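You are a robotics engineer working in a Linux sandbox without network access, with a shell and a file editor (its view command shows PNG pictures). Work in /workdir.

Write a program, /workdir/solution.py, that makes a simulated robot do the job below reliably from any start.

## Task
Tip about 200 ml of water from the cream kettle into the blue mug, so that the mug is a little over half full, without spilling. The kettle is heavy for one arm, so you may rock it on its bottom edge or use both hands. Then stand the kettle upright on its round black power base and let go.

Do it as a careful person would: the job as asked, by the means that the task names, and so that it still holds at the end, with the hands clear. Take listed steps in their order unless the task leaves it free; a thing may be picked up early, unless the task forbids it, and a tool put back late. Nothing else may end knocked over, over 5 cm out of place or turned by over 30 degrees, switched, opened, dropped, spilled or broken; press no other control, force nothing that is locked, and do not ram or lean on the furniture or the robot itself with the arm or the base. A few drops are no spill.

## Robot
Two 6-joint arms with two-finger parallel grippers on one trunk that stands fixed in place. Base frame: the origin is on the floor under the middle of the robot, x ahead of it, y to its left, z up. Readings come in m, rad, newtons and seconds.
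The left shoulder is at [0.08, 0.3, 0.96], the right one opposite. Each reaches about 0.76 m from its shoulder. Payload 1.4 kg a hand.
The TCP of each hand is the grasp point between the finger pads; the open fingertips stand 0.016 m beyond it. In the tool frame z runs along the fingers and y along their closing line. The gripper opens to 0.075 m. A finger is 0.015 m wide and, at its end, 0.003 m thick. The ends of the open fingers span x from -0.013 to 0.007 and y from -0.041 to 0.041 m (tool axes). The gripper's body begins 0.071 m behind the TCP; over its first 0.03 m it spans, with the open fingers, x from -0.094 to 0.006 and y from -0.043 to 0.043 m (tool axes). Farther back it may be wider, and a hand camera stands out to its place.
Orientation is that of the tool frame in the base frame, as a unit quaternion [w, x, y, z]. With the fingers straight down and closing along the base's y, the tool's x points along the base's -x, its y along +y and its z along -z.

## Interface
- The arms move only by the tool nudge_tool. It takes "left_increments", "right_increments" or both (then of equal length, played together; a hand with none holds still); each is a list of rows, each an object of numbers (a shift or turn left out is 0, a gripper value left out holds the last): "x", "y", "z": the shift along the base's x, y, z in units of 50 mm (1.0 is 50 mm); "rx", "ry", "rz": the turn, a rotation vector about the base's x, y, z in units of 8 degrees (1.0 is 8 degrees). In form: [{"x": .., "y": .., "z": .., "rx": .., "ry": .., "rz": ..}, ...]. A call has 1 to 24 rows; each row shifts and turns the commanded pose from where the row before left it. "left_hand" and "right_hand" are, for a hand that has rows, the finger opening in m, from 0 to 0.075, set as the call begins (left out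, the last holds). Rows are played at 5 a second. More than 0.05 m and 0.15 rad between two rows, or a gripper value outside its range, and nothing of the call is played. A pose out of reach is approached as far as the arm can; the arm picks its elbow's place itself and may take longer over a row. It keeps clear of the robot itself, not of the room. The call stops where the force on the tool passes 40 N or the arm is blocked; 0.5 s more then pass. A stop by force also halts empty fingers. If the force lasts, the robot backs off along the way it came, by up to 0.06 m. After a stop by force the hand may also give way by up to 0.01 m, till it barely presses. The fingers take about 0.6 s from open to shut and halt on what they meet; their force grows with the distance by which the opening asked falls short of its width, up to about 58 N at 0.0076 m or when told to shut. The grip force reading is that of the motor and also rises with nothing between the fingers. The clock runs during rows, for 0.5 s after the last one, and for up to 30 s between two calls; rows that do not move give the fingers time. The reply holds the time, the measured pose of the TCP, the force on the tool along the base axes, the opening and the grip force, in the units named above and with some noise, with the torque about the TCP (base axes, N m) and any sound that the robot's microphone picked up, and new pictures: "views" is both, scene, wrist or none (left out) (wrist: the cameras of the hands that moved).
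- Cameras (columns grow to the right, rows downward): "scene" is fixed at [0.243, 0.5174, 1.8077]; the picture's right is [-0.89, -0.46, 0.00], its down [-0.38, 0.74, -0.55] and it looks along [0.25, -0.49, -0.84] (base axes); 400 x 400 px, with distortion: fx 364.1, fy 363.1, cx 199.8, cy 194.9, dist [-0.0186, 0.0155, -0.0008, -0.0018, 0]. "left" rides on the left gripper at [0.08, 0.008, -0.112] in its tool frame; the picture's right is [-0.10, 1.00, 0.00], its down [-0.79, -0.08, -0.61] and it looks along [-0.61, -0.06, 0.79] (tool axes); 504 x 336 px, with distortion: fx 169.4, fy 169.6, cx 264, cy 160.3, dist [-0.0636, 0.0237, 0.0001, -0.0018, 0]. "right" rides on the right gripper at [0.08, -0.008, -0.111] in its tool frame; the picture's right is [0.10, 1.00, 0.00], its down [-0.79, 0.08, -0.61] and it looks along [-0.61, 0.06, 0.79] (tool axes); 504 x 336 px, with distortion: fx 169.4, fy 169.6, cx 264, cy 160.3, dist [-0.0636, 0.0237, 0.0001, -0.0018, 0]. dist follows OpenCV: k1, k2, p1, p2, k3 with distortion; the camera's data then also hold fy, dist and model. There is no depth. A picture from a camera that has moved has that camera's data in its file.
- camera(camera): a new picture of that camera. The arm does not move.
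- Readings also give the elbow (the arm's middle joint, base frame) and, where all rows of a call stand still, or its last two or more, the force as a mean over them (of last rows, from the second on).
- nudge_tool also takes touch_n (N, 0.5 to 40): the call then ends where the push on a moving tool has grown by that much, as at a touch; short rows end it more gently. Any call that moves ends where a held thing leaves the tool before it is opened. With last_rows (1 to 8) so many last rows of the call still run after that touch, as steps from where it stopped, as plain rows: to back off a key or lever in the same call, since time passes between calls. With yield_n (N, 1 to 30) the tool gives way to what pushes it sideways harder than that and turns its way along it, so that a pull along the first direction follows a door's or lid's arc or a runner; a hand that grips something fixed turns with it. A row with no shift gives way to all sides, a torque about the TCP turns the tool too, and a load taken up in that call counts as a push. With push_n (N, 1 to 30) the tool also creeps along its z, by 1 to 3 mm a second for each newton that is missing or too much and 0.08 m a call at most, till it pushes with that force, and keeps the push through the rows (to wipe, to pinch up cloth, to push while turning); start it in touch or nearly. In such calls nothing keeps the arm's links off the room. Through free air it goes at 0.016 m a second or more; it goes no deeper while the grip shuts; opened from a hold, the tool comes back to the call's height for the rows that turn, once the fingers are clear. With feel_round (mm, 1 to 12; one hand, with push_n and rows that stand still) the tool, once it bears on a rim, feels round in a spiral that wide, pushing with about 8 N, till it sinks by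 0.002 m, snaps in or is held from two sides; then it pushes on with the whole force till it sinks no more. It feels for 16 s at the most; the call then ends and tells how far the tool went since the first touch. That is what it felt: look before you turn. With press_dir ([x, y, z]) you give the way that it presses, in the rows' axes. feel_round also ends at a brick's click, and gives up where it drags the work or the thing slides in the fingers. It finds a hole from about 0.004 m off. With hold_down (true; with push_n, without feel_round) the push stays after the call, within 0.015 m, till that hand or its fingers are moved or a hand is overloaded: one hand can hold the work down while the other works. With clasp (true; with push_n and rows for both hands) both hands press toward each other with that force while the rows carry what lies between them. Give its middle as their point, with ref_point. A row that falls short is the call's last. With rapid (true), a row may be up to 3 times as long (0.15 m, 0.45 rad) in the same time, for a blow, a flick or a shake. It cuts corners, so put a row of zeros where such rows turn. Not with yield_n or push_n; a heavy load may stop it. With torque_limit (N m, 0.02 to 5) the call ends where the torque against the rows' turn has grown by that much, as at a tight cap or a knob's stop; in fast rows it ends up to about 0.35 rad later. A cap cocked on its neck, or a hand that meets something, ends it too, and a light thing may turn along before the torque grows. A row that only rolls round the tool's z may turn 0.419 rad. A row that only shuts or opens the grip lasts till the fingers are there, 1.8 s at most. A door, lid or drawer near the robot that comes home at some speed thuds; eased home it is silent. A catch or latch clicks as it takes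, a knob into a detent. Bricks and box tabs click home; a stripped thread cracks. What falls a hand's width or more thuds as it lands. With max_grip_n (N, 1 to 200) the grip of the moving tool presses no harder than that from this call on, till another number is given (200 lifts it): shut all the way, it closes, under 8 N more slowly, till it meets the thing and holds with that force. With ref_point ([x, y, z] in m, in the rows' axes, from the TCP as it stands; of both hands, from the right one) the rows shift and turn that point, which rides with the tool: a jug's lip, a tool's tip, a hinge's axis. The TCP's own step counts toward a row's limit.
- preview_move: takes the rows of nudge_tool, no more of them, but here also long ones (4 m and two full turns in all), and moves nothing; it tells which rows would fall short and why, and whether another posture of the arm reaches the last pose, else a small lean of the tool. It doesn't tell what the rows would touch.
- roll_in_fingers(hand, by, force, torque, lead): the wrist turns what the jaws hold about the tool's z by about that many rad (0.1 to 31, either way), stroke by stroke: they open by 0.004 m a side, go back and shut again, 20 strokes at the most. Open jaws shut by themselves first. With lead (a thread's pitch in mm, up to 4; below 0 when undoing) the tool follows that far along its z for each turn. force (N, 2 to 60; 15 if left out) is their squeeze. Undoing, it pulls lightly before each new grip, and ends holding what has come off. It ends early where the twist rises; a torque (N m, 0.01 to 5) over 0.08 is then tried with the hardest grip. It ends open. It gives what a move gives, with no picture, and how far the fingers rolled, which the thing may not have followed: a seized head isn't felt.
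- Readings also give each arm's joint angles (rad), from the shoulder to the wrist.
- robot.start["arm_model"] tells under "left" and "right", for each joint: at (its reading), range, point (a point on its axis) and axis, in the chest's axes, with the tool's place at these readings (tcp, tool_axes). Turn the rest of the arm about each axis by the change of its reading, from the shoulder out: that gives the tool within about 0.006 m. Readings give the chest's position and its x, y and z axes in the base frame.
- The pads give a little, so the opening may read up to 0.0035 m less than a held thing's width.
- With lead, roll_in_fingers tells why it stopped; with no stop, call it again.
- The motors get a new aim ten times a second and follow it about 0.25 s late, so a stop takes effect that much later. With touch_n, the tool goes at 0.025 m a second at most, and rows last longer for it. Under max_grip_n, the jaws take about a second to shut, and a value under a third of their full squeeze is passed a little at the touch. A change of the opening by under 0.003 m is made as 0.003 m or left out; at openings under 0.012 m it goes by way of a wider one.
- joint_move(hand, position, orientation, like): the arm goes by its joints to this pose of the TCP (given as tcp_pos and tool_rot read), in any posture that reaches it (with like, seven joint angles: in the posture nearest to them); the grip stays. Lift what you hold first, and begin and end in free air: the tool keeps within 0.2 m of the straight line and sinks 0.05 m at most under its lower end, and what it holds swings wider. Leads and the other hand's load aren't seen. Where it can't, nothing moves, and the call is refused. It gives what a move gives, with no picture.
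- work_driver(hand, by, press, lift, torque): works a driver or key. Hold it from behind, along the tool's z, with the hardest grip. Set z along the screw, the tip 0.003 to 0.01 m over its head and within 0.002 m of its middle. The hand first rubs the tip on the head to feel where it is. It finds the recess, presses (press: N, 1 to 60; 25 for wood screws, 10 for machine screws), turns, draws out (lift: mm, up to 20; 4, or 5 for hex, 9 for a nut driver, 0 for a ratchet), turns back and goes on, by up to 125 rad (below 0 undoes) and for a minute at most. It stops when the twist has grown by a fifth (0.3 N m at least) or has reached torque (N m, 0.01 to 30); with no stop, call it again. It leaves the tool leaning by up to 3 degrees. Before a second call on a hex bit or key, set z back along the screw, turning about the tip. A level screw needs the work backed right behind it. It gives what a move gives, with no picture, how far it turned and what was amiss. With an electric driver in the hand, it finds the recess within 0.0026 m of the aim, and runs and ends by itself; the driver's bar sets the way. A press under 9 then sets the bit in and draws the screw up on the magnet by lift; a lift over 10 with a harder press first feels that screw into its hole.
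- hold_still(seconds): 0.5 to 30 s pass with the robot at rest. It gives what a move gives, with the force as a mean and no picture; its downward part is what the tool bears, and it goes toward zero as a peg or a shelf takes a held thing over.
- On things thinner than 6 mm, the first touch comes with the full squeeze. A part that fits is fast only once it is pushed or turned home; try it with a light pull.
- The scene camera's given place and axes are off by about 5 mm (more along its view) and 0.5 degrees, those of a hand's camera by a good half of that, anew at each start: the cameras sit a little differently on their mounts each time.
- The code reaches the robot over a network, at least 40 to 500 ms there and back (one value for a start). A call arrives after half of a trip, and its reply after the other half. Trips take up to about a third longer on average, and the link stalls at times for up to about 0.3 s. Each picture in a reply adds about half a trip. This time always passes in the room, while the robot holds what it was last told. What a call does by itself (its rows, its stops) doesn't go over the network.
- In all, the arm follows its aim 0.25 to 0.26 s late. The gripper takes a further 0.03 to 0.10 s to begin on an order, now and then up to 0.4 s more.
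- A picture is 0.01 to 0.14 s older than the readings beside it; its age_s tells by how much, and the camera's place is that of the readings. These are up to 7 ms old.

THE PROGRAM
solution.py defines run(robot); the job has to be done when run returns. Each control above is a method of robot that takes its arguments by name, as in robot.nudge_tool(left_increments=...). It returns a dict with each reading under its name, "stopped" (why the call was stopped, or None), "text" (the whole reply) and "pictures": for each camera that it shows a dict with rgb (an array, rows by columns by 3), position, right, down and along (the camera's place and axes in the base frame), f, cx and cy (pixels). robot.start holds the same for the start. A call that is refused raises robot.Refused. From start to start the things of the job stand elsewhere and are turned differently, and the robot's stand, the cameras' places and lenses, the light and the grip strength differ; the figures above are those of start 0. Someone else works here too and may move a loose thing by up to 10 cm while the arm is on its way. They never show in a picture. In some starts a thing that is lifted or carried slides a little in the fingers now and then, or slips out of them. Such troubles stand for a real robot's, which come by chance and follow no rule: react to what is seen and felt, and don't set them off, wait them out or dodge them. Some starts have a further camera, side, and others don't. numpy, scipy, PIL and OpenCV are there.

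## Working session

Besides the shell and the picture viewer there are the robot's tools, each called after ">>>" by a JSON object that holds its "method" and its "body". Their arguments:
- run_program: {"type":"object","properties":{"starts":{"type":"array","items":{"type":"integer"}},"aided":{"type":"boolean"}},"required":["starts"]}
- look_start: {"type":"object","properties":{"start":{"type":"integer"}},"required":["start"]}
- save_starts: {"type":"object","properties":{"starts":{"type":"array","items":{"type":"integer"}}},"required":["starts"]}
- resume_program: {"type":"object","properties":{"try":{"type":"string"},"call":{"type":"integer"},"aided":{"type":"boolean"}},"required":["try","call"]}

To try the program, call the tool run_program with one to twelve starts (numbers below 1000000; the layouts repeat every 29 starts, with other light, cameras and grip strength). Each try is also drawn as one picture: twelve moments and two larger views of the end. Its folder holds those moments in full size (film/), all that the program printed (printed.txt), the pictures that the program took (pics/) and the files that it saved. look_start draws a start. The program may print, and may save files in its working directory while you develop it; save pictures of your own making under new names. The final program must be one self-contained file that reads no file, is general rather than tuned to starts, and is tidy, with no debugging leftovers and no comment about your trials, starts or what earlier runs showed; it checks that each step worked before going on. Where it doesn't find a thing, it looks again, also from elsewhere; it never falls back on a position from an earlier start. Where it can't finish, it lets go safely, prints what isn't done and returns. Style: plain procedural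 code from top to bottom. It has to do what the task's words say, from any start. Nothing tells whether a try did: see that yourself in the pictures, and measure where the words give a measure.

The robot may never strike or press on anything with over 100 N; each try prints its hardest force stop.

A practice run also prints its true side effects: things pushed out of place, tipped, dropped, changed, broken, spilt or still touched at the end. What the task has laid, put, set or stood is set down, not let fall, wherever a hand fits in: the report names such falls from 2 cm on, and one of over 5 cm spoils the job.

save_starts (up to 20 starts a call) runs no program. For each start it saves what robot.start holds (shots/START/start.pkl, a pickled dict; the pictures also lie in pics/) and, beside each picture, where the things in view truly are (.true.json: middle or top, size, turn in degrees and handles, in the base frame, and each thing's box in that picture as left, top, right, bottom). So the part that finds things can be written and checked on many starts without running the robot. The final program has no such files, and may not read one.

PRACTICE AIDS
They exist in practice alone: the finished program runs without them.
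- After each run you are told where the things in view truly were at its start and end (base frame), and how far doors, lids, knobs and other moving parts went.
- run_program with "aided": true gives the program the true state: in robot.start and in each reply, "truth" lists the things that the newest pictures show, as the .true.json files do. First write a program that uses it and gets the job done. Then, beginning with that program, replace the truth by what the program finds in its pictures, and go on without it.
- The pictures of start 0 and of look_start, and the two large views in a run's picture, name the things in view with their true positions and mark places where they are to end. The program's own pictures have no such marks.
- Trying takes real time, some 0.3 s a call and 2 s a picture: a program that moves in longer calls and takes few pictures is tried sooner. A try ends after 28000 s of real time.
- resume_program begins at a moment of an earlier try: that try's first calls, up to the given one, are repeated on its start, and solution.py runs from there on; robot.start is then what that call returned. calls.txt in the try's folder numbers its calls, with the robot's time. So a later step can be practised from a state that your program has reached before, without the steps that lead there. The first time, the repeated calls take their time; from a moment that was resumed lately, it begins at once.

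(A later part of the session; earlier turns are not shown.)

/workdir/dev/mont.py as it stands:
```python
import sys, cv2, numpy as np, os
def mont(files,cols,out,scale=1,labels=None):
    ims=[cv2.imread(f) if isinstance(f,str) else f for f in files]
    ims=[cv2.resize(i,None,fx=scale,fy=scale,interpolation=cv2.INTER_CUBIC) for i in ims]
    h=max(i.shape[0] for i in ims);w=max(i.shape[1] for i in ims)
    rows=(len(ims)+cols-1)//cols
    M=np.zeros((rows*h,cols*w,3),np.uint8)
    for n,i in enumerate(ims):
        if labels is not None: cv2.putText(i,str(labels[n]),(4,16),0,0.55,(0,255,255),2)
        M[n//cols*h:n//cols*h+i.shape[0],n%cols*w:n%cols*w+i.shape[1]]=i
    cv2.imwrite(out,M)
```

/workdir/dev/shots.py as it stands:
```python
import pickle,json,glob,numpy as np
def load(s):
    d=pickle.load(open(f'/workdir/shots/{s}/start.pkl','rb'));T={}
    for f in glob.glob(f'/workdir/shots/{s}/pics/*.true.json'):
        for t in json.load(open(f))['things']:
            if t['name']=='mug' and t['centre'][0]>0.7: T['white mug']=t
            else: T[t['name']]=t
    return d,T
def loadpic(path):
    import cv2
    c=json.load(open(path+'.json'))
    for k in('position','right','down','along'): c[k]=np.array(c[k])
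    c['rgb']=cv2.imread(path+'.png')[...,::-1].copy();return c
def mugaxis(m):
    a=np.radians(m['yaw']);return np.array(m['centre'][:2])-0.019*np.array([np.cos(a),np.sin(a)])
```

```bash
cd /workdir && cat src/30_plan.py src/40_take.py src/dbg.py
```

```text
# Places on the kettle, in its own axes, and its weight with the water in N.
TOE, LIP = np.array([0.08, 0, 0]), np.array([0.0767, 0, 0.196])
BAR, KNOB = np.array([-0.1225, 0, 0.14]), np.array([0.013, 0, 0.215])
MIDDLE_OF_MASS, WEIGHT = np.array([-0.004, 0, 0.085]), 14.0

# Balls (x, y, z, radius) that cover a hand in its tool axes and the kettle in its own.
HAND_BALLS = np.array([[-0.003, 0, 0, 0.02], [-0.025, 0, -0.035, 0.04], [-0.044, 0, -0.09, 0.062],
                       [-0.044, 0, -0.15, 0.05], [0.07, 0, -0.115, 0.035], [0.025, 0, -0.13, 0.03]])
KETTLE_BALLS = np.array([[0, 0, 0.04, 0.09], [0, 0, 0.11, 0.08], [0, 0, 0.175, 0.07], [0.06, 0, 0.185, 0.025],
                         [-0.11, 0, 0.06, 0.035], [-0.11, 0, 0.15, 0.04]])
CAMERA_PLACE = {"left": np.array([0.08, 0.008, -0.112]), "right": np.array([0.08, -0.008, -0.111])}
OTHER = {"left": "right", "right": "left"}


def kettle_with(local, point, spout, tilt):
    """The kettle's origin and axes when a place on it is at point."""
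    axes = kettle_axes(spout, tilt)
    return point - axes @ local, axes


def hand_on(origin, axes):
    """The hand's pose that goes with a pose of the held kettle."""
    place, tool = state["grasp"]
    return origin + axes @ place, axes @ tool


def held_kettle(side):
    place, tool = state["grasp"]
    point, axes = actual(side)
    axes = axes @ tool.T
    return point - axes @ place, axes


def carrying_load(origin, axes, weight=WEIGHT):
    lever = axes @ (MIDDLE_OF_MASS - state["grasp"][0])
    return np.r_[weight * UP, np.cross(lever, weight * UP)]


def sag(side, origin, axes):
    """How far the hand hangs from its command when it carries the kettle in this pose."""
    joints = joints_to(side, *hand_on(origin, axes))[0]
    extra = give(side, joints, carrying_load(origin, axes))
    return np.linalg.norm(pose_for(side, joints + extra + DROOP)[0] - pose_for(side, joints)[0])


def placed(balls, origin, axes):
    return np.c_[origin + balls[:, :3] @ axes.T, balls[:, 3]]


def arm_balls(side, place, axes):
    points = arm_points(side, joints_for(side, place, axes)[0])[0]
    links = np.vstack([np.linspace(a, b, 5) for a, b in zip(points[:3], points[1:4])])
    return np.vstack([placed(HAND_BALLS, place, axes), np.c_[links, np.full(len(links), 0.045)]])


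def gap(first, second):
    return (np.linalg.norm(first[:, None, :3] - second[None, :, :3], axis=2) - first[:, None, 3] - second[None, :, 3]).min()


def pouring_pose(mug, spout, tilt):
    """The lip is over the mug's near half, as low as it can be with the foot clear of what lies on the bench."""
    drop = (kettle_axes(spout, tilt) @ (LIP - TOE))[2]
    lip = np.r_[mug[:2], max(BENCH + 0.125, BENCH + 0.085 + drop)] - 0.012 * unit(spout)
    return kettle_with(LIP, lip, spout, tilt)


def pouring_cost(side, mug, spout):
    """Low where the arm sags little, has room to move and is far from its wrist's limits."""
    worst = 0
    for tilt in np.array([45, 65, 85]) * DEG:
        kettle = pouring_pose(mug, spout, tilt)
        joints, spare = joints_to(side, *hand_on(*kettle))
        room = np.minimum(joints - JOINT_LOW, JOINT_HIGH - joints).min()
        balls = placed(KETTLE_BALLS, *kettle)
        worst = max(worst, sag(side, *kettle) + 0.15 * max(abs(joints[4]) - 66 * DEG, 0) + 0.5 * max(12 * DEG - room, 0)
                    + 2 * max(0.03 - spare, 0) + max(0.13 - (balls[:, 0] - balls[:, 3]).min(), 0))
    return worst


def pouring_way(side, mug):
    """The best bearing for the spout, and its cost."""
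    spouts = bearing(np.r_[mug[:2], 0] - SHOULDER[side]) + np.arange(-20, 121, 4) * DEG
    costs = [pouring_cost(side, mug, spout) for spout in spouts]
    return spouts[np.argmin(costs)], min(costs)


def watching_pose(side, mug, spout):
    """A pose from which this hand's camera looks into the mug and at the lip, clear of the kettle and the other arm."""
    sweep = [pouring_pose(mug, spout, tilt * DEG) for tilt in (45, 65, 85)]
    busy = np.vstack([np.vstack([placed(KETTLE_BALLS, *pose), arm_balls(OTHER[side], *hand_on(*pose))]) for pose in sweep])
    rim = np.r_[mug[:2], BENCH + 0.095]
    random, best = np.random.default_rng(0), (-np.inf, None)
    centre, width = np.r_[bearing(rim - SHOULDER[side]) + np.pi, 0.85, 0.22, 0, 0.6, 0], np.array([1.2, 0.15, 0.03, 0.6, 0.4, 1.3])
    for trial in range(2400):
        around, elevation, distance, heading, pitch, roll = choice = centre + width * random.standard_normal(6)
        eye = rim + distance * (np.cos(elevation) * unit(around) + np.sin(elevation) * UP)
        axes = hand(bearing(rim - SHOULDER[side]) + heading, pitch, roll)
        place = eye - axes @ CAMERA_PLACE[side]
        sight = (rim - eye) @ axes / distance
        upward, sideways = np.arctan2(sight[0], sight[2]) + 37.7 * DEG, np.arcsin(sight[1])
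        balls = arm_balls(side, place, axes)
        lowest = (balls[:6, 2] - balls[:6, 3]).min()
        score = (10 * min(spare_reach(side, place, axes) - 0.02, 0) + 20 * min(gap(balls, busy) - 0.05, 0)
                 + 20 * min(lowest - BENCH - 0.13, 0) + 20 * min(gap(balls, np.r_[rim, 0.06][None]) - 0.04, 0)
                 - 3 * abs(distance - 0.17) - abs(elevation - 48 * DEG) - 0.3 * abs(abs(wrap(around - spout)) - 80 * DEG)
                 - 2 * abs(upward - 24 * DEG) - 0.5 * max(abs(sideways) - 15 * DEG, 0) - 2 * max(abs(sideways) - 30 * DEG, 0))
        if score > best[0]:
            best, kept = (score, (place, axes)), choice
        if trial >= 1000 and trial % 200 == 0:
            centre, width = kept, 0.6 * width
    state["dbg"] = (best[0], kept)
    return best[1]


def park(robot, side, swing=35 * DEG):
    """Folds an arm up and out of the way."""
    swing *= np.sign(SHOULDER[side][1])
    place = sent(side)[0]
    if place[2] < BENCH + 0.11:
        move(robot, side, np.r_[place[:2], BENCH + 0.12])
    return move(robot, side, SHOULDER[side] + 0.27 * unit(swing) + 0.16 * UP, hand(swing, 50 * DEG))


def find(robot, model, likeness, extra=(), near=None):
    """Searches the fixed cameras' pictures for a thing. Gives its values and the picture that showed it."""
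    for camera in state["fixed"]:
        picture = look(robot, camera)
        values = search(picture, model, likeness, extra, near)
        if values is not None:
            return values, picture
    return None, None


def find_anywhere(robot, model, likeness, extra=(), free=tuple(SHOULDER)):
    """As find; if need be, it moves the free arms out of the way and looks with their cameras too."""
    values = find(robot, model, likeness, extra)[0]
    for swing in (70 * DEG, -15 * DEG, 15 * DEG):
        for side in free:
            if values is None and park(robot, side, swing):
                values = find(robot, model, likeness, extra)[0]
            if values is None:
                values = search(look(robot, side), model, likeness, extra)
    return values


def kettle_pose():
    x, y, spout = state["kettle"][:3]
    return np.array([x, y, FOOT]), kettle_axes(spout)


def sight_kettle(robot, side):
    """Finds the standing kettle anew, and where this hand truly is beside it."""
    values, picture = find(robot, standing_kettle, kettle_likeness, (0.003, 0.003), state["kettle"])
    pictures = ([] if values is None else [picture]) + [look(robot, side)]
    values = fit(pictures, standing_kettle, state["kettle"] if values is None else values, [0.02, 0.02, 0.15, 0.003, 0.003],
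                 16 if joint_error(side).any() else 44, 8)
    if values is not None:
        state["kettle"] = values
    return values is not None


def kettle_stays(robot):
    """Just before a grasp: False if a fixed camera shows that the kettle has been moved."""
    values = find(robot, standing_kettle, kettle_likeness, (0.003, 0.003), state["kettle"])[0]
    return values is None or flat(values - state["kettle"]) < 0.012


def face_kettle(robot, side):
    """Looks at the kettle from well back, and from elsewhere if that fails."""
    for aside in (0, 20, -20):
        centre = kettle_pose()[0]
        heading = bearing(centre - SHOULDER[side]) + aside * DEG
        move(robot, side, centre - 0.3 * unit(heading) + 0.24 * UP, hand(heading, 45 * DEG), opening=0.06)
        settle(robot, side, 0.008)
        if sight_kettle(robot, side):
            return True
        park(robot, side)
        values = find_anywhere(robot, standing_kettle, kettle_likeness, (0.003, 0.003))
        if values is None:
            break
        state["kettle"] = values
    return False


def wanted_turn(side):
    """The turn that brings the handle round to where this hand can take it."""
    return wrap(bearing(kettle_pose()[0] - SHOULDER[side]) + 58 * DEG - state["kettle"][2])


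def knob_stroke(side):
    """The grasp on the knob and the turn that the arm's reach allows in one go. At full stretch the fingertips have to do."""
    (centre, axes), angle, choices = kettle_pose(), wanted_turn(side), []
    knob = centre + axes @ KNOB
    for half in np.linspace(min(abs(angle) / 2, 30 * DEG), min(abs(angle) / 2, 8 * DEG), 8):
        for short in (0, 0.003, 0.006, 0.009):
            tool, spin = hand(bearing(knob - SHOULDER[side]) - np.sign(angle) * half, -7 * DEG), about("z", 2 * np.sign(angle) * half)
            place = knob - short * tool[:, 2]
            spare = min(spare_reach(side, place, tool), spare_reach(side, centre + spin @ (place - centre), spin @ tool))
            choices.append((0.02 * half - 0.6 * short + min(spare, 0.01) + min(spare, 0.002), place, tool, 2 * np.sign(angle) * half))
    return max(choices, key=lambda choice: choice[0])[1:]


def let_go(robot, side, opening):
    """Opens the fingers once the arm has stopped pushing."""
    for _ in range(4):
        restart_from_here(side, told=state[side]["told"])
        follow(robot, side, [sent(side)] * 3)
        set_fingers(robot, side, opening)
        if grip_width(side) > opening - 0.008:
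            break


def turn_once(robot, side):
    """Takes the lid's knob and turns the kettle on its base by one stroke."""
    place, axes, angle = knob_stroke(side)
    heading, before = bearing(axes[:, 2]), kettle_pose()[0]
    move(robot, side, place - 0.15 * unit(heading) + 0.035 * UP, hand(heading, 27 * DEG))
    if not sight_kettle(robot, side) or flat(kettle_pose()[0] - before) > 0.025:
        return
    place, axes, angle = knob_stroke(side)
    if (move(robot, side, place - 0.07 * unit(heading) + 0.025 * UP, axes, 3 * DEG) and kettle_stays(robot)
            and move(robot, side, place - 0.015 * unit(heading) + 0.012 * UP, axes, 2 * DEG) and move(robot, side, place, axes, 1.5 * DEG)):
        settle(robot, side, 0.004)
        set_fingers(robot, side, 0.0, 35, 7)
        DEBUG_SAY(robot, side, f"knob spare {spare_reach(side, place, axes) * 1000:.0f} turn {angle / DEG:.0f}")
        if 0.008 < grip_width(side) < 0.028:
            centre, shares = kettle_pose()[0], np.r_[eased(int(abs(angle) / (3 * DEG)) + 2), 1, 1]
            spins = [about("z", angle * share) for share in shares]
            follow(robot, side, [(centre + spin @ (place - centre), spin @ axes) for spin in spins],
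                   loads=[np.r_[0, 0, 0, 0, 0, 0.3 * np.sign(angle)]] * len(spins))
            DEBUG_SAY(robot, side, "turned")
        let_go(robot, side, 0.06)
    place, axes = sent(side)
    move(robot, side, place + 0.02 * UP - 0.025 * axes[:, 2], pace=2 * DEG)
    move(robot, side, place + 0.03 * UP - 0.11 * axes[:, 2], pace=3 * DEG)


def turn_kettle(robot, side):
    for _ in range(8):
        if not face_kettle(robot, side):
            return False
        if abs(wanted_turn(side)) < 9 * DEG:
            return True
        turn_once(robot, side)
    return abs(wanted_turn(side)) < 25 * DEG


def handle_grasp():
    origin, axes = kettle_pose()
    return origin + axes @ BAR, axes @ hand(-85 * DEG, -5 * DEG)


def note_grasp(side, origin, axes):
    place, tool = actual(side)
    state["grasp"] = axes.T @ (place - origin), axes.T @ tool


def see_grasp(robot, side):
    """Measures in the hand's own picture how the kettle sits in the fingers."""
    origin, axes = held_kettle(side)

    def kettle_in_hand(values):
        turned = axes @ turn(values[3:])
        return [(kettle_outline, origin + axes @ BAR + values[:3] - turned @ BAR, turned)]

    values = fit([look(robot, side)], kettle_in_hand, np.zeros(6), np.repeat([0.005, 4 * DEG], 3), learn=False)
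    if values is not None:
        note_grasp(side, *kettle_in_hand(values)[0][1:])
    return values is not None


def take_handle(robot, side):
    """Takes the handle from the side, one finger between it and the kettle."""
    before, axes = handle_grasp()
    heading = bearing(axes[:, 2])
    move(robot, side, before - 0.14 * unit(heading) + 0.08 * UP, hand(heading + 10 * DEG, 30 * DEG), opening=0.05)
    if not sight_kettle(robot, side) or flat(handle_grasp()[0] - before) > 0.025:
        return False
    place, axes = handle_grasp()
    if (move(robot, side, place - 0.07 * axes[:, 2] + 0.05 * UP, axes) and move(robot, side, place - 0.05 * axes[:, 2], pace=2 * DEG)
            and settle(robot, side) and kettle_stays(robot) and move(robot, side, place, axes, 2 * DEG) and settle(robot, side)):
        set_fingers(robot, side, 0.0, rows=6)
        DEBUG_SAY(robot, side, "handle")
        note_grasp(side, *kettle_pose())
        if 0.017 < grip_width(side) < 0.027 and see_grasp(robot, side):
            return True
        let_go(robot, side, 0.05)
    leave_handle(robot, side)
    return False


def leave_handle(robot, side):
    place, axes = sent(side)
    move(robot, side, place - 0.055 * axes[:, 2], pace=2 * DEG)
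    move(robot, side, place - 0.09 * axes[:, 2] + 0.11 * UP)


import pickle
np.set_printoptions(precision=3, suppress=True, linewidth=170)
LOG = []; FITS = []; TRUTH = []
def fmt(v, n=1): return '[' + ' '.join(f'{x:.{n}f}' for x in v) + ']'
def truth():
    T = {}
    for t in TRUTH:
        if t['name'] == 'mug' and t['centre'][0] > 0.72: continue
        T[t['name']] = t
    return T
def true_kettle():
    k = truth()['kettle']; a = k['yaw'] * DEG
    return np.r_[k['centre'][:2], 0.876] - 0.0315 * unit(a), a
def true_pose():
    T = truth(); A, B = [], []
    for n, key, p in (('kettle', 'centre', (-0.0315, 0, 0.098)), ('kettle', 'handles', (-0.1255, 0, 0.113)), ('kettle lid', 'pivot', (-0.0617, 0, 0.199)),
                      ('kettle lid', 'centre', (-0.0037, -0.0005, 0.199)), ('kettle switch', 'pivot', (-0.036, 0.0625, 0.022)), ('kettle switch', 'centre', (-0.0555, 0.0963, 0.022))):
        if n in T and (key == 'pivot' or abs(T[n].get('now', 0)) < 0.5): A.append(p); B.append(np.reshape(T[n][key], -1))
    if len(A) < 2: return None
    if len(A) == 2:
        k = T['kettle']; K = kettle_axes((k['yaw'] + 180) * DEG, k['tilt'] * DEG); return B[0] - K @ A[0], K
    A, B = np.array(A), np.array(B); K = Rotation.align_vectors(B - B.mean(0), A - A.mean(0))[0].as_matrix()
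    return B.mean(0) - K @ A.mean(0), K
def angles(K):
    y = K[:, 1]; sp = bearing(y) - np.pi / 2; M = about('z', -sp) @ K
    return np.array([wrap(sp), np.arctan2(M[0, 2], M[0, 0]), np.arcsin(y[2])]) / DEG
def true_mug():
    k = truth()['mug']; a = k['yaw'] * DEG
    return np.r_[k['centre'][:2], 0.86] - 0.019 * unit(a), a
def DEBUG_FIT(pictures, model, values, prior, found, in_sight):
    n = 48; d = values - prior
    s = f"  fit{len(FITS)} {model.__name__[:9]} " + ' '.join(f"{p['camera'][:2]}{fmt(values[CAMERAS[p['camera']][:6]] / DEG) if p['camera'] in SHOULDER else ''}q{found[k]:.2f}/{in_sight[k]:.2f}" for k, p in enumerate(pictures))
    s += f" d{fmt(d[n:] * 1000, 0)}"
    if model is standing_kettle and 'kettle' in truth(): c, a = true_kettle(); s += f" err{fmt((values[n:n+2] - c[:2]) * 1000, 0)}{wrap(values[n+2] - a - np.pi) / DEG:.0f}"
    if VERBOSE: print(s)
    else: open('fits.txt', 'a').write(s + '\n')
    FITS.append(1); ims = []
    for k, p in enumerate(pictures):
        px, _, kinds, _ = outline_in(p, model, values); z = 2 if p['f'] < 250 else 3
        im = p['rgb'][..., ::-1].copy(); im[p['layers'][..., 2] < 0.5, 2] = 110; im = cv2.resize(im, None, fx=z, fy=z, interpolation=cv2.INTER_CUBIC); u = (px + 0.5) * z - 0.5
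        for x, kk in zip(u, kinds): cv2.circle(im, tuple(np.round(x * 16).astype(int).tolist()), 16, [(0, 255, 0), (0, 255, 255), (0, 0, 255)][int(kk)], -1, cv2.LINE_AA, 4)
        lo = np.clip(u.min(0) - 50, 0, [im.shape[1] - 50, im.shape[0] - 50]).astype(int); hi = np.maximum(u.max(0) + 50, lo + 50).astype(int)
        cv2.imwrite(f"fit{len(FITS)-1:02d}_{p['camera']}.jpg", im[lo[1]:hi[1], lo[0]:hi[0]])
VERBOSE = False
def DEBUG_SAY(robot, side, tag=''):
    r = state["reply"]; p, R = actual(side); w = sent(side); T = truth()
    s = f"{tag} #{robot.n} t{r['clock']:.0f} e{fmt((p-w[0])*1000,0)} r{fmt(turn_of(R@w[1].T)/DEG,0)} w{grip_width(side)*1000:.1f} lag{np.linalg.norm(state[side]['told'][0] - measured(side)[0]) * 1000:.0f}"
    k = T.get('kettle')
    if k: s += f" K{fmt(true_kettle()[0][:2],3)} y{k['yaw']:.0f} t{k['tilt']}"
    k = T.get('kettle base')
    if k: s += f" B{fmt(k['centre'][:2],3)} y{k['yaw']:.0f}"
    for n in ('kettle lid', 'kettle switch'):
        if n in T and abs(T[n]['now']) > 0.5: s += f" {n[7:]}{T[n]['now']}"
    print(s)
STATES = {}
RESUMED = None
class Spy:
    def __init__(self, robot):
        self.robot, self.start, self.Refused, self.n = robot, robot.start, robot.Refused, RESUMED[0] if RESUMED else 0
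    def __getattr__(self, name):
        def call(*a, **k):
            r = getattr(self.robot, name)(*a, **k); self.n += 1
            if 'truth' in r: TRUTH[:] = r['truth']
            STATES[self.n] = pickle.dumps({k: v for k, v in state.items() if k not in ('reply', 'pictures')} | {'reply': {k: v for k, v in (r if 'clock' in r and 'left_tcp_pos' in r else state['reply']).items() if k != 'pictures'}})
            pickle.dump(STATES, open('states.pkl', 'wb'))
            return r
        return call
def begin(robot):
    state["reply"] = robot.start; TRUTH[:] = robot.start.get('truth', [])
    if RESUMED: state.update(pickle.loads(RESUMED[1]))
    else:
        state["fixed"] = ["scene"] + (["side"] if "side" in robot.start["pictures"] else [])
        state["errors"], state["doubt"] = np.zeros(48), np.diag(np.r_[HAND_DOUBT, HAND_DOUBT, FIXED_DOUBT, FIXED_DOUBT] ** 2)
        for side in SHOULDER:
            state[side] = {"way": np.zeros(6)}
            restart_from_here(side, told=measured(side))
    return Spy(robot)
```

```bash
cd /workdir && for f in e24 e21 e22 level; do echo "#### $f"; cat dev/$f.py; done; grep -n "def rock_load" -A14 dev/common.py; cat dev/vis.py; cat dev/m.py
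```

```text
#### e24
def run(robot):
    robot = begin(robot)
    for side in SHOULDER: park(robot, side); see_fingers(robot, side)
    state["kettle"] = find_anywhere(robot, standing_kettle, kettle_likeness, (0.003, 0.003))
    state["mug"] = find_anywhere(robot, standing_mug, mug_likeness)
    side = state['arm'] = min(SHOULDER, key=lambda side: flat(kettle_pose()[0] - SHOULDER[side]))
    if turn_kettle(robot, side):
        ok = take_handle(robot, side); G, T = state.get('grasp', (np.zeros(3), np.eye(3)))
        DEBUG_SAY(robot, side, f"end {ok} {fmt((G - BAR) * 1000, 0)} {fmt(turn_of(T @ hand(-85 * DEG, -5 * DEG).T) / DEG)}")
#### e21
def carry(robot, side, poses, loads=None):
    return follow(robot, side, [hand_on(*x) for x in poses], loads=loads or [carrying_load(*x) for x in poses])
def run(robot):
    robot = begin(robot); snap(robot, 'scene'); side = 'left'
    c, a = true_kettle(); phi = a + np.pi; K0 = kettle_axes(phi); p0, R0 = actual(side)
    state['grasp'] = (K0.T @ (p0 - c), K0.T @ R0); piv = c + K0 @ TOE; state['rock'] = (piv, phi); G = state['grasp'][0]
    mug = np.r_[true_mug()[0][:2], true_mug()[1]]; spout, cost = pouring_way(side, mug); state['pour'] = (mug, spout); print('G', G, 'spout', spout / DEG, cost)
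    t = 20 * DEG
    T = np.linspace(0, t, 9)[1:]; P = [kettle_with(TOE, piv, phi, x) for x in T]
    carry(robot, side, P, [rock_load(*x, t) for x, t in zip(P, T)]); tell(robot, side, 'rocked')
    start = hand_on(*P[-1])[0]; goal = hand_on(*pouring_pose(mug, spout, 45 * DEG))[0] + 0.06 * UP
    P, L = [], []; L0 = rock_load(*kettle_with(TOE, piv, phi, t), t)
    for k in range(1, 23):
        s = np.clip((k - 6) / 15, 0, 1); s = s * s * (3 - 2 * s); up = np.interp(k, [2, 7, 14], [0, 0.25, 1])
        P.append(kettle_with(G, start + (goal - start) * [s, s, up], phi + (spout - phi) * s, t + (45 * DEG - t) * s)); w = min(k / 4, 1)
        L.append(w * carrying_load(*P[-1]) + (1 - w) * L0)
    ok = carry(robot, side, P, L); tell(robot, side, 'hop')
    if not ok: return
    p, R = watching_pose('right', mug, spout); print(state['dbg'])
    move(robot, 'right', p, R, opening=0.0); tell(robot, side, 'watch', 'right')
    carry(robot, side, [pouring_pose(mug, spout, x * DEG) for x in (47, 49, 51, 53, 55)]); tell(robot, side, 't55'); snap(robot, 'right')
    carry(robot, side, [pouring_pose(mug, spout, x * DEG) for x in (57, 59, 61, 63)]); tell(robot, side, 't63'); snap(robot, 'right')
#### e22
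def carry(robot, side, poses, loads=None):
    return follow(robot, side, [hand_on(*x) for x in poses], loads=loads or [carrying_load(*x) for x in poses])
def run(robot):
    robot = begin(robot); side = 'left'; mug, spout = state['pour']
    off = np.zeros(3); dt = 0; dl = 0
    def go(t, n=2):
        o, K = pouring_pose(mug, spout, t * DEG); lip = o + K @ LIP
        K2 = kettle_axes(spout, t * DEG + dt, dl)
        return carry(robot, side, [(lip + off - K2 @ LIP, K2)] * n), lip
    t = 63
    for k in range(3):
        snap(robot, 'scene'); o, K = true_pose(); w, Kw = pouring_pose(mug, spout, t * DEG)
        miss = w + Kw @ LIP - o - K @ LIP; off += 0.8 * miss; dt += 0.7 * (t - angles(K)[1]) * DEG
        print('miss', fmt(miss * 1000, 0)); go(t)
    tell(robot, side, 'al'); snap(robot, 'right')
    for t in (65, 67, 69, 70, 71, 72, 73, 74, 75, 76, 77, 78):
        ok, lip = go(t); robot.hold_still(seconds=0.7); snap(robot, 'right'); snap(robot, 'scene'); o, K = true_pose()
        print(t, robot.n, fmt(angles(held_kettle(side)[1])), fmt(angles(K)), fmt((o + K @ LIP - lip) * 1000, 0), truth().get('kettle lid', {}).get('now'))
    for t in (74, 70, 66, 62): go(t)
    snap(robot, 'right'); tell(robot, side, 'end')
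#### level
exec(open('/workdir/dev/vis.py').read().replace('[12]*','[1-3]*'))
def wall(pic,values,r=0.035):
    eye=pic['pivot']+values[3:6]+turn(values[:3])@(pic['position']-pic['pivot']); m=np.r_[values[6:8],BENCH]
    a=bearing(m-eye)+np.linspace(-1.4,1.4,41); z=np.arange(0.004,0.092,0.001)
    P=m+np.stack([r*np.cos(a)[None]+0*z[:,None],r*np.sin(a)[None]+0*z[:,None],z[:,None]+0*a[None]],-1)
    k=(m[2]+0.095-P[...,2])/(eye[2]-P[...,2]); C=P+k[...,None]*(eye-P); vis=np.hypot(*(C-m)[...,:2].transpose(2,0,1))<0.033
    g=cv2.GaussianBlur(pic['rgb'].astype(np.float32),(0,0),0.6)
    v=sample(g,project(pic,as_read(pic,P,values)))
    return z,v,vis
if __name__=='__main__':
  ims=[];ov=[]
  for cam in ('right','scene'):
    v=None
    for f in sorted(glob.glob(f'/workdir/runs/037_start6/pics/*_{cam}.png'))[-9:]:
        if cam=='right': pic=wristpic(f[:-4],0.0)
        else:
            pic=prepare(loadpic(f[:-4]),'scene')
        prior=np.r_[np.zeros(6),0.369,0.174,48*DEG]; spread=np.r_[[3*DEG]*3,[0.01]*3,0,0,0] if cam=='right' else np.r_[[0.5*DEG]*3,[0.005]*3,0,0,0]
        if cam=='scene': pic['layers'][...,2]=1
        if v is None:
            v=slide_into_place(pic,standing_mug,prior,spread,30 if cam=='right' else 6)
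            v,q,s=refine(pic,standing_mug,v,prior,spread); print(v,q,s); ov.append(overlay(pic,standing_mug,v,4))
        z,w,vis=wall(pic,v); g=w.mean(2); d=np.where(vis[2:]&vis[:-2],g[:-2]-g[2:],np.nan)
        prof=np.nan_to_num(np.nanmedian(d,1))*((~np.isnan(d)).sum(1)>10); k=np.argmax(prof); print(f[-13:],round(z[k+1]*1000),prof[k].round(1),np.sort(prof[np.abs(np.arange(len(prof))-k)>5])[-1].round(1))
        ims.append(cv2.resize((np.clip(w*2,0,255)*vis[...,None])[::-1,:,::-1].astype(np.uint8),None,fx=4,fy=4,interpolation=cv2.INTER_NEAREST))
  mont(ims,9,'/workdir/view/a.png',1,['']*18); mont(ov,2,'/workdir/view/b.png',1,['',''])
57:def rock_load(origin, axes, tilt, W=14.5):
58-    p = hand_on(origin, axes)[0]; piv = origin + axes @ TOE; ax = axes[:, 1]
59-    need = -np.cross(origin + axes @ MIDDLE_OF_MASS - piv, -W * UP) @ ax
60-    tan = np.cross(ax, p - piv)
61-    return np.r_[tan / (tan @ tan) * need * min(1, tilt / (4 * DEG)), 0, 0, 0]
import sys,glob,pickle,json,os; sys.path.insert(0,'/workdir/dev')
for f in sorted(glob.glob('/workdir/src/[1-3]*.py')): exec(compile(open(f).read(),f,'exec'))
from shots import load,loadpic
from mont import mont
np.set_printoptions(precision=4,suppress=True,linewidth=170)
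def tk(T):
    k=T['kettle'];a=k['yaw']*DEG;return np.r_[np.array(k['centre'][:2])-0.0315*unit(a)[:2],wrap(a+np.pi),0,0]
def tm(T):
    k=T['mug'];a=k['yaw']*DEG;return np.r_[np.array(k['centre'][:2])-0.019*unit(a)[:2],a]
def wristpic(path,width=0.075):
    "a saved wrist picture; the hand's pose is rebuilt from the camera's"
    c=loadpic(path);side=path.split('_')[-1];sg=1 if side=='left' else -1
    M=np.array([[-0.10*sg,1,0],[-0.79,-0.08*sg,-0.61],[-0.61,-0.06*sg,0.79]]).T
    u,_,v=np.linalg.svd(np.c_[c['right'],c['down'],c['along']]@M.T);R=u@v
    p=c['position']-R@[0.08,0.008*sg,-0.112];q=Rotation.from_matrix(R).as_quat()
    other='right' if sg==1 else 'left'
    state['reply']={side+'_tcp_pos':p,side+'_tool_rot':q[[3,0,1,2]],side+'_grip_width':width,other+'_tcp_pos':[0.0,-0.7*sg,0.8],other+'_tool_rot':[0,0,1,0],other+'_grip_width':0.075}
    return prepare(c,side)
def overlay(pic,model,values,s=3,margin=14,mask=False):
    im=pic['rgb'][...,::-1].copy()
    if mask: im[pic['layers'][...,2]<0.5,2]=120
    im=cv2.resize(im,None,fx=s,fy=s,interpolation=cv2.INTER_CUBIC)
    px,n,k,_=outline_in(pic,model,values);u=(px+0.5)*s-0.5
    for x,kk in zip(u,k): cv2.circle(im,tuple(np.round(x*16).astype(int).tolist()),16,[(0,255,0),(0,255,255),(0,0,255)][int(kk)],-1,cv2.LINE_AA,4)
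    a=np.maximum(u.min(0)-margin*s,0).astype(int);b=(u.max(0)+margin*s).astype(int)
    return im[a[1]:b[1],a[0]:b[0]].copy()
def reset(): state['errors'],state['doubt']=np.zeros(48),np.diag(np.r_[HAND_DOUBT,HAND_DOUBT,FIXED_DOUBT,FIXED_DOUBT]**2)
reset()
LAST={}
def DEBUG_FIT(*a): LAST['fit']=a
import sys,glob,os,cv2
sys.path.insert(0,'/workdir/dev')
from mont import mont
# usage: m.py out cols scale files...
out,cols,scale=sys.argv[1],int(sys.argv[2]),float(sys.argv[3]);fs=sys.argv[4:]
mont(fs,cols,f'/workdir/view/{out}.png',scale,[os.path.basename(f)[:-4] for f in fs])
```

View /workdir/start0/pics/000_scene.png

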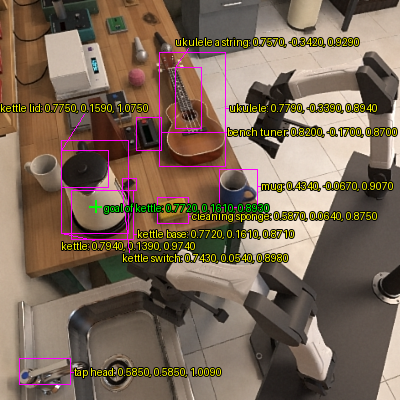

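```bash
cd /workdir && ls runs | tail -30 | tr '\n' ' '; ls runs/037_start6/pics | tail -12 | tr '\n' ' '; cat runs/037_start6/printed.txt | tail -22; python dev/m.py a 2 1.5 $(ls runs/037_start6/pics/*_right.png | tail -2 | head -1) $(ls runs/037_start6/pics/*_scene.png | tail -1)
```

```text
025_start6 026_start6 027_start6 028_start6 029_start1 030_start1 030_start12 030_start2 030_start3 030_start7 030_start9 031_start6 032_start6 033_start6 034_start6 035_start6 036_start6 037_start6 038_start1 038_start12 038_start2 038_start6 039_start1 039_start17 040_start1 041_start1 042_start1 042_start11 043_start1 043_start10 099_right.json 099_right.png 100_scene.json 100_scene.png 103_right.json 103_right.png 104_scene.json 104_scene.png 109_right.json 109_right.png 110_scene.json 110_scene.png miss [-18 12 34]
miss [-3 5 -5]
miss [-2 -0 -3]
al #44 lag=43 e=[10 2 -10] dj=[-0.7 -2.6 3.8 0.7 6.1 -3.4] ang=[19.1 66.3 -2.0] w=22.0 true ang=[14.9 63.0 -6.2] dlip=[25 -17 -1] dtoe=[27 -10 -10]
65 49 [19.0 69.2 -1.9] [14.6 66.1 -6.7] [2 -3 -5] -0.0
67 53 [19.3 71.1 -1.7] [14.8 67.7 -6.3] [2 -2 -4] -0.0
69 57 [19.6 73.1 -1.6] [15.3 69.5 -6.4] [3 -2 -4] -0.0
70 61 [19.2 73.8 -1.5] [15.5 70.1 -7.0] [4 -3 -2] -0.0
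71 65 [19.3 74.6 -1.6] [15.4 70.9 -7.2] [4 -4 -2] -0.0
72 69 [19.2 75.2 -1.7] [15.1 71.9 -7.1] [4 -5 -2] -0.0
73 73 [19.1 76.6 -1.5] [14.8 72.8 -6.9] [4 -5 -2] -0.0
74 77 [19.1 77.2 -1.6] [15.2 73.8 -7.0] [4 -5 -1] -0.0
75 81 [19.0 78.4 -1.6] [14.6 74.8 -7.2] [3 -7 0] -0.0
76 85 [19.1 78.9 -1.6] [14.6 75.2 -7.0] [3 -6 1] -0.0
77 89 [19.1 80.1 -1.6] [14.8 76.3 -7.5] [4 -7 2] -0.0
78 93 [19.0 81.0 -1.7] [15.0 77.2 -7.3] [4 -7 3] -0.0
end #99 lag=45 e=[6 1 -6] dj=[-1.0 -3.0 4.0 -1.5 6.0 -4.1] ang=[18.4 63.8 -2.7] w=22.0 true ang=[14.4 60.1 -6.9] dlip=[25 -16 2] dtoe=[30 -11 -9]
```

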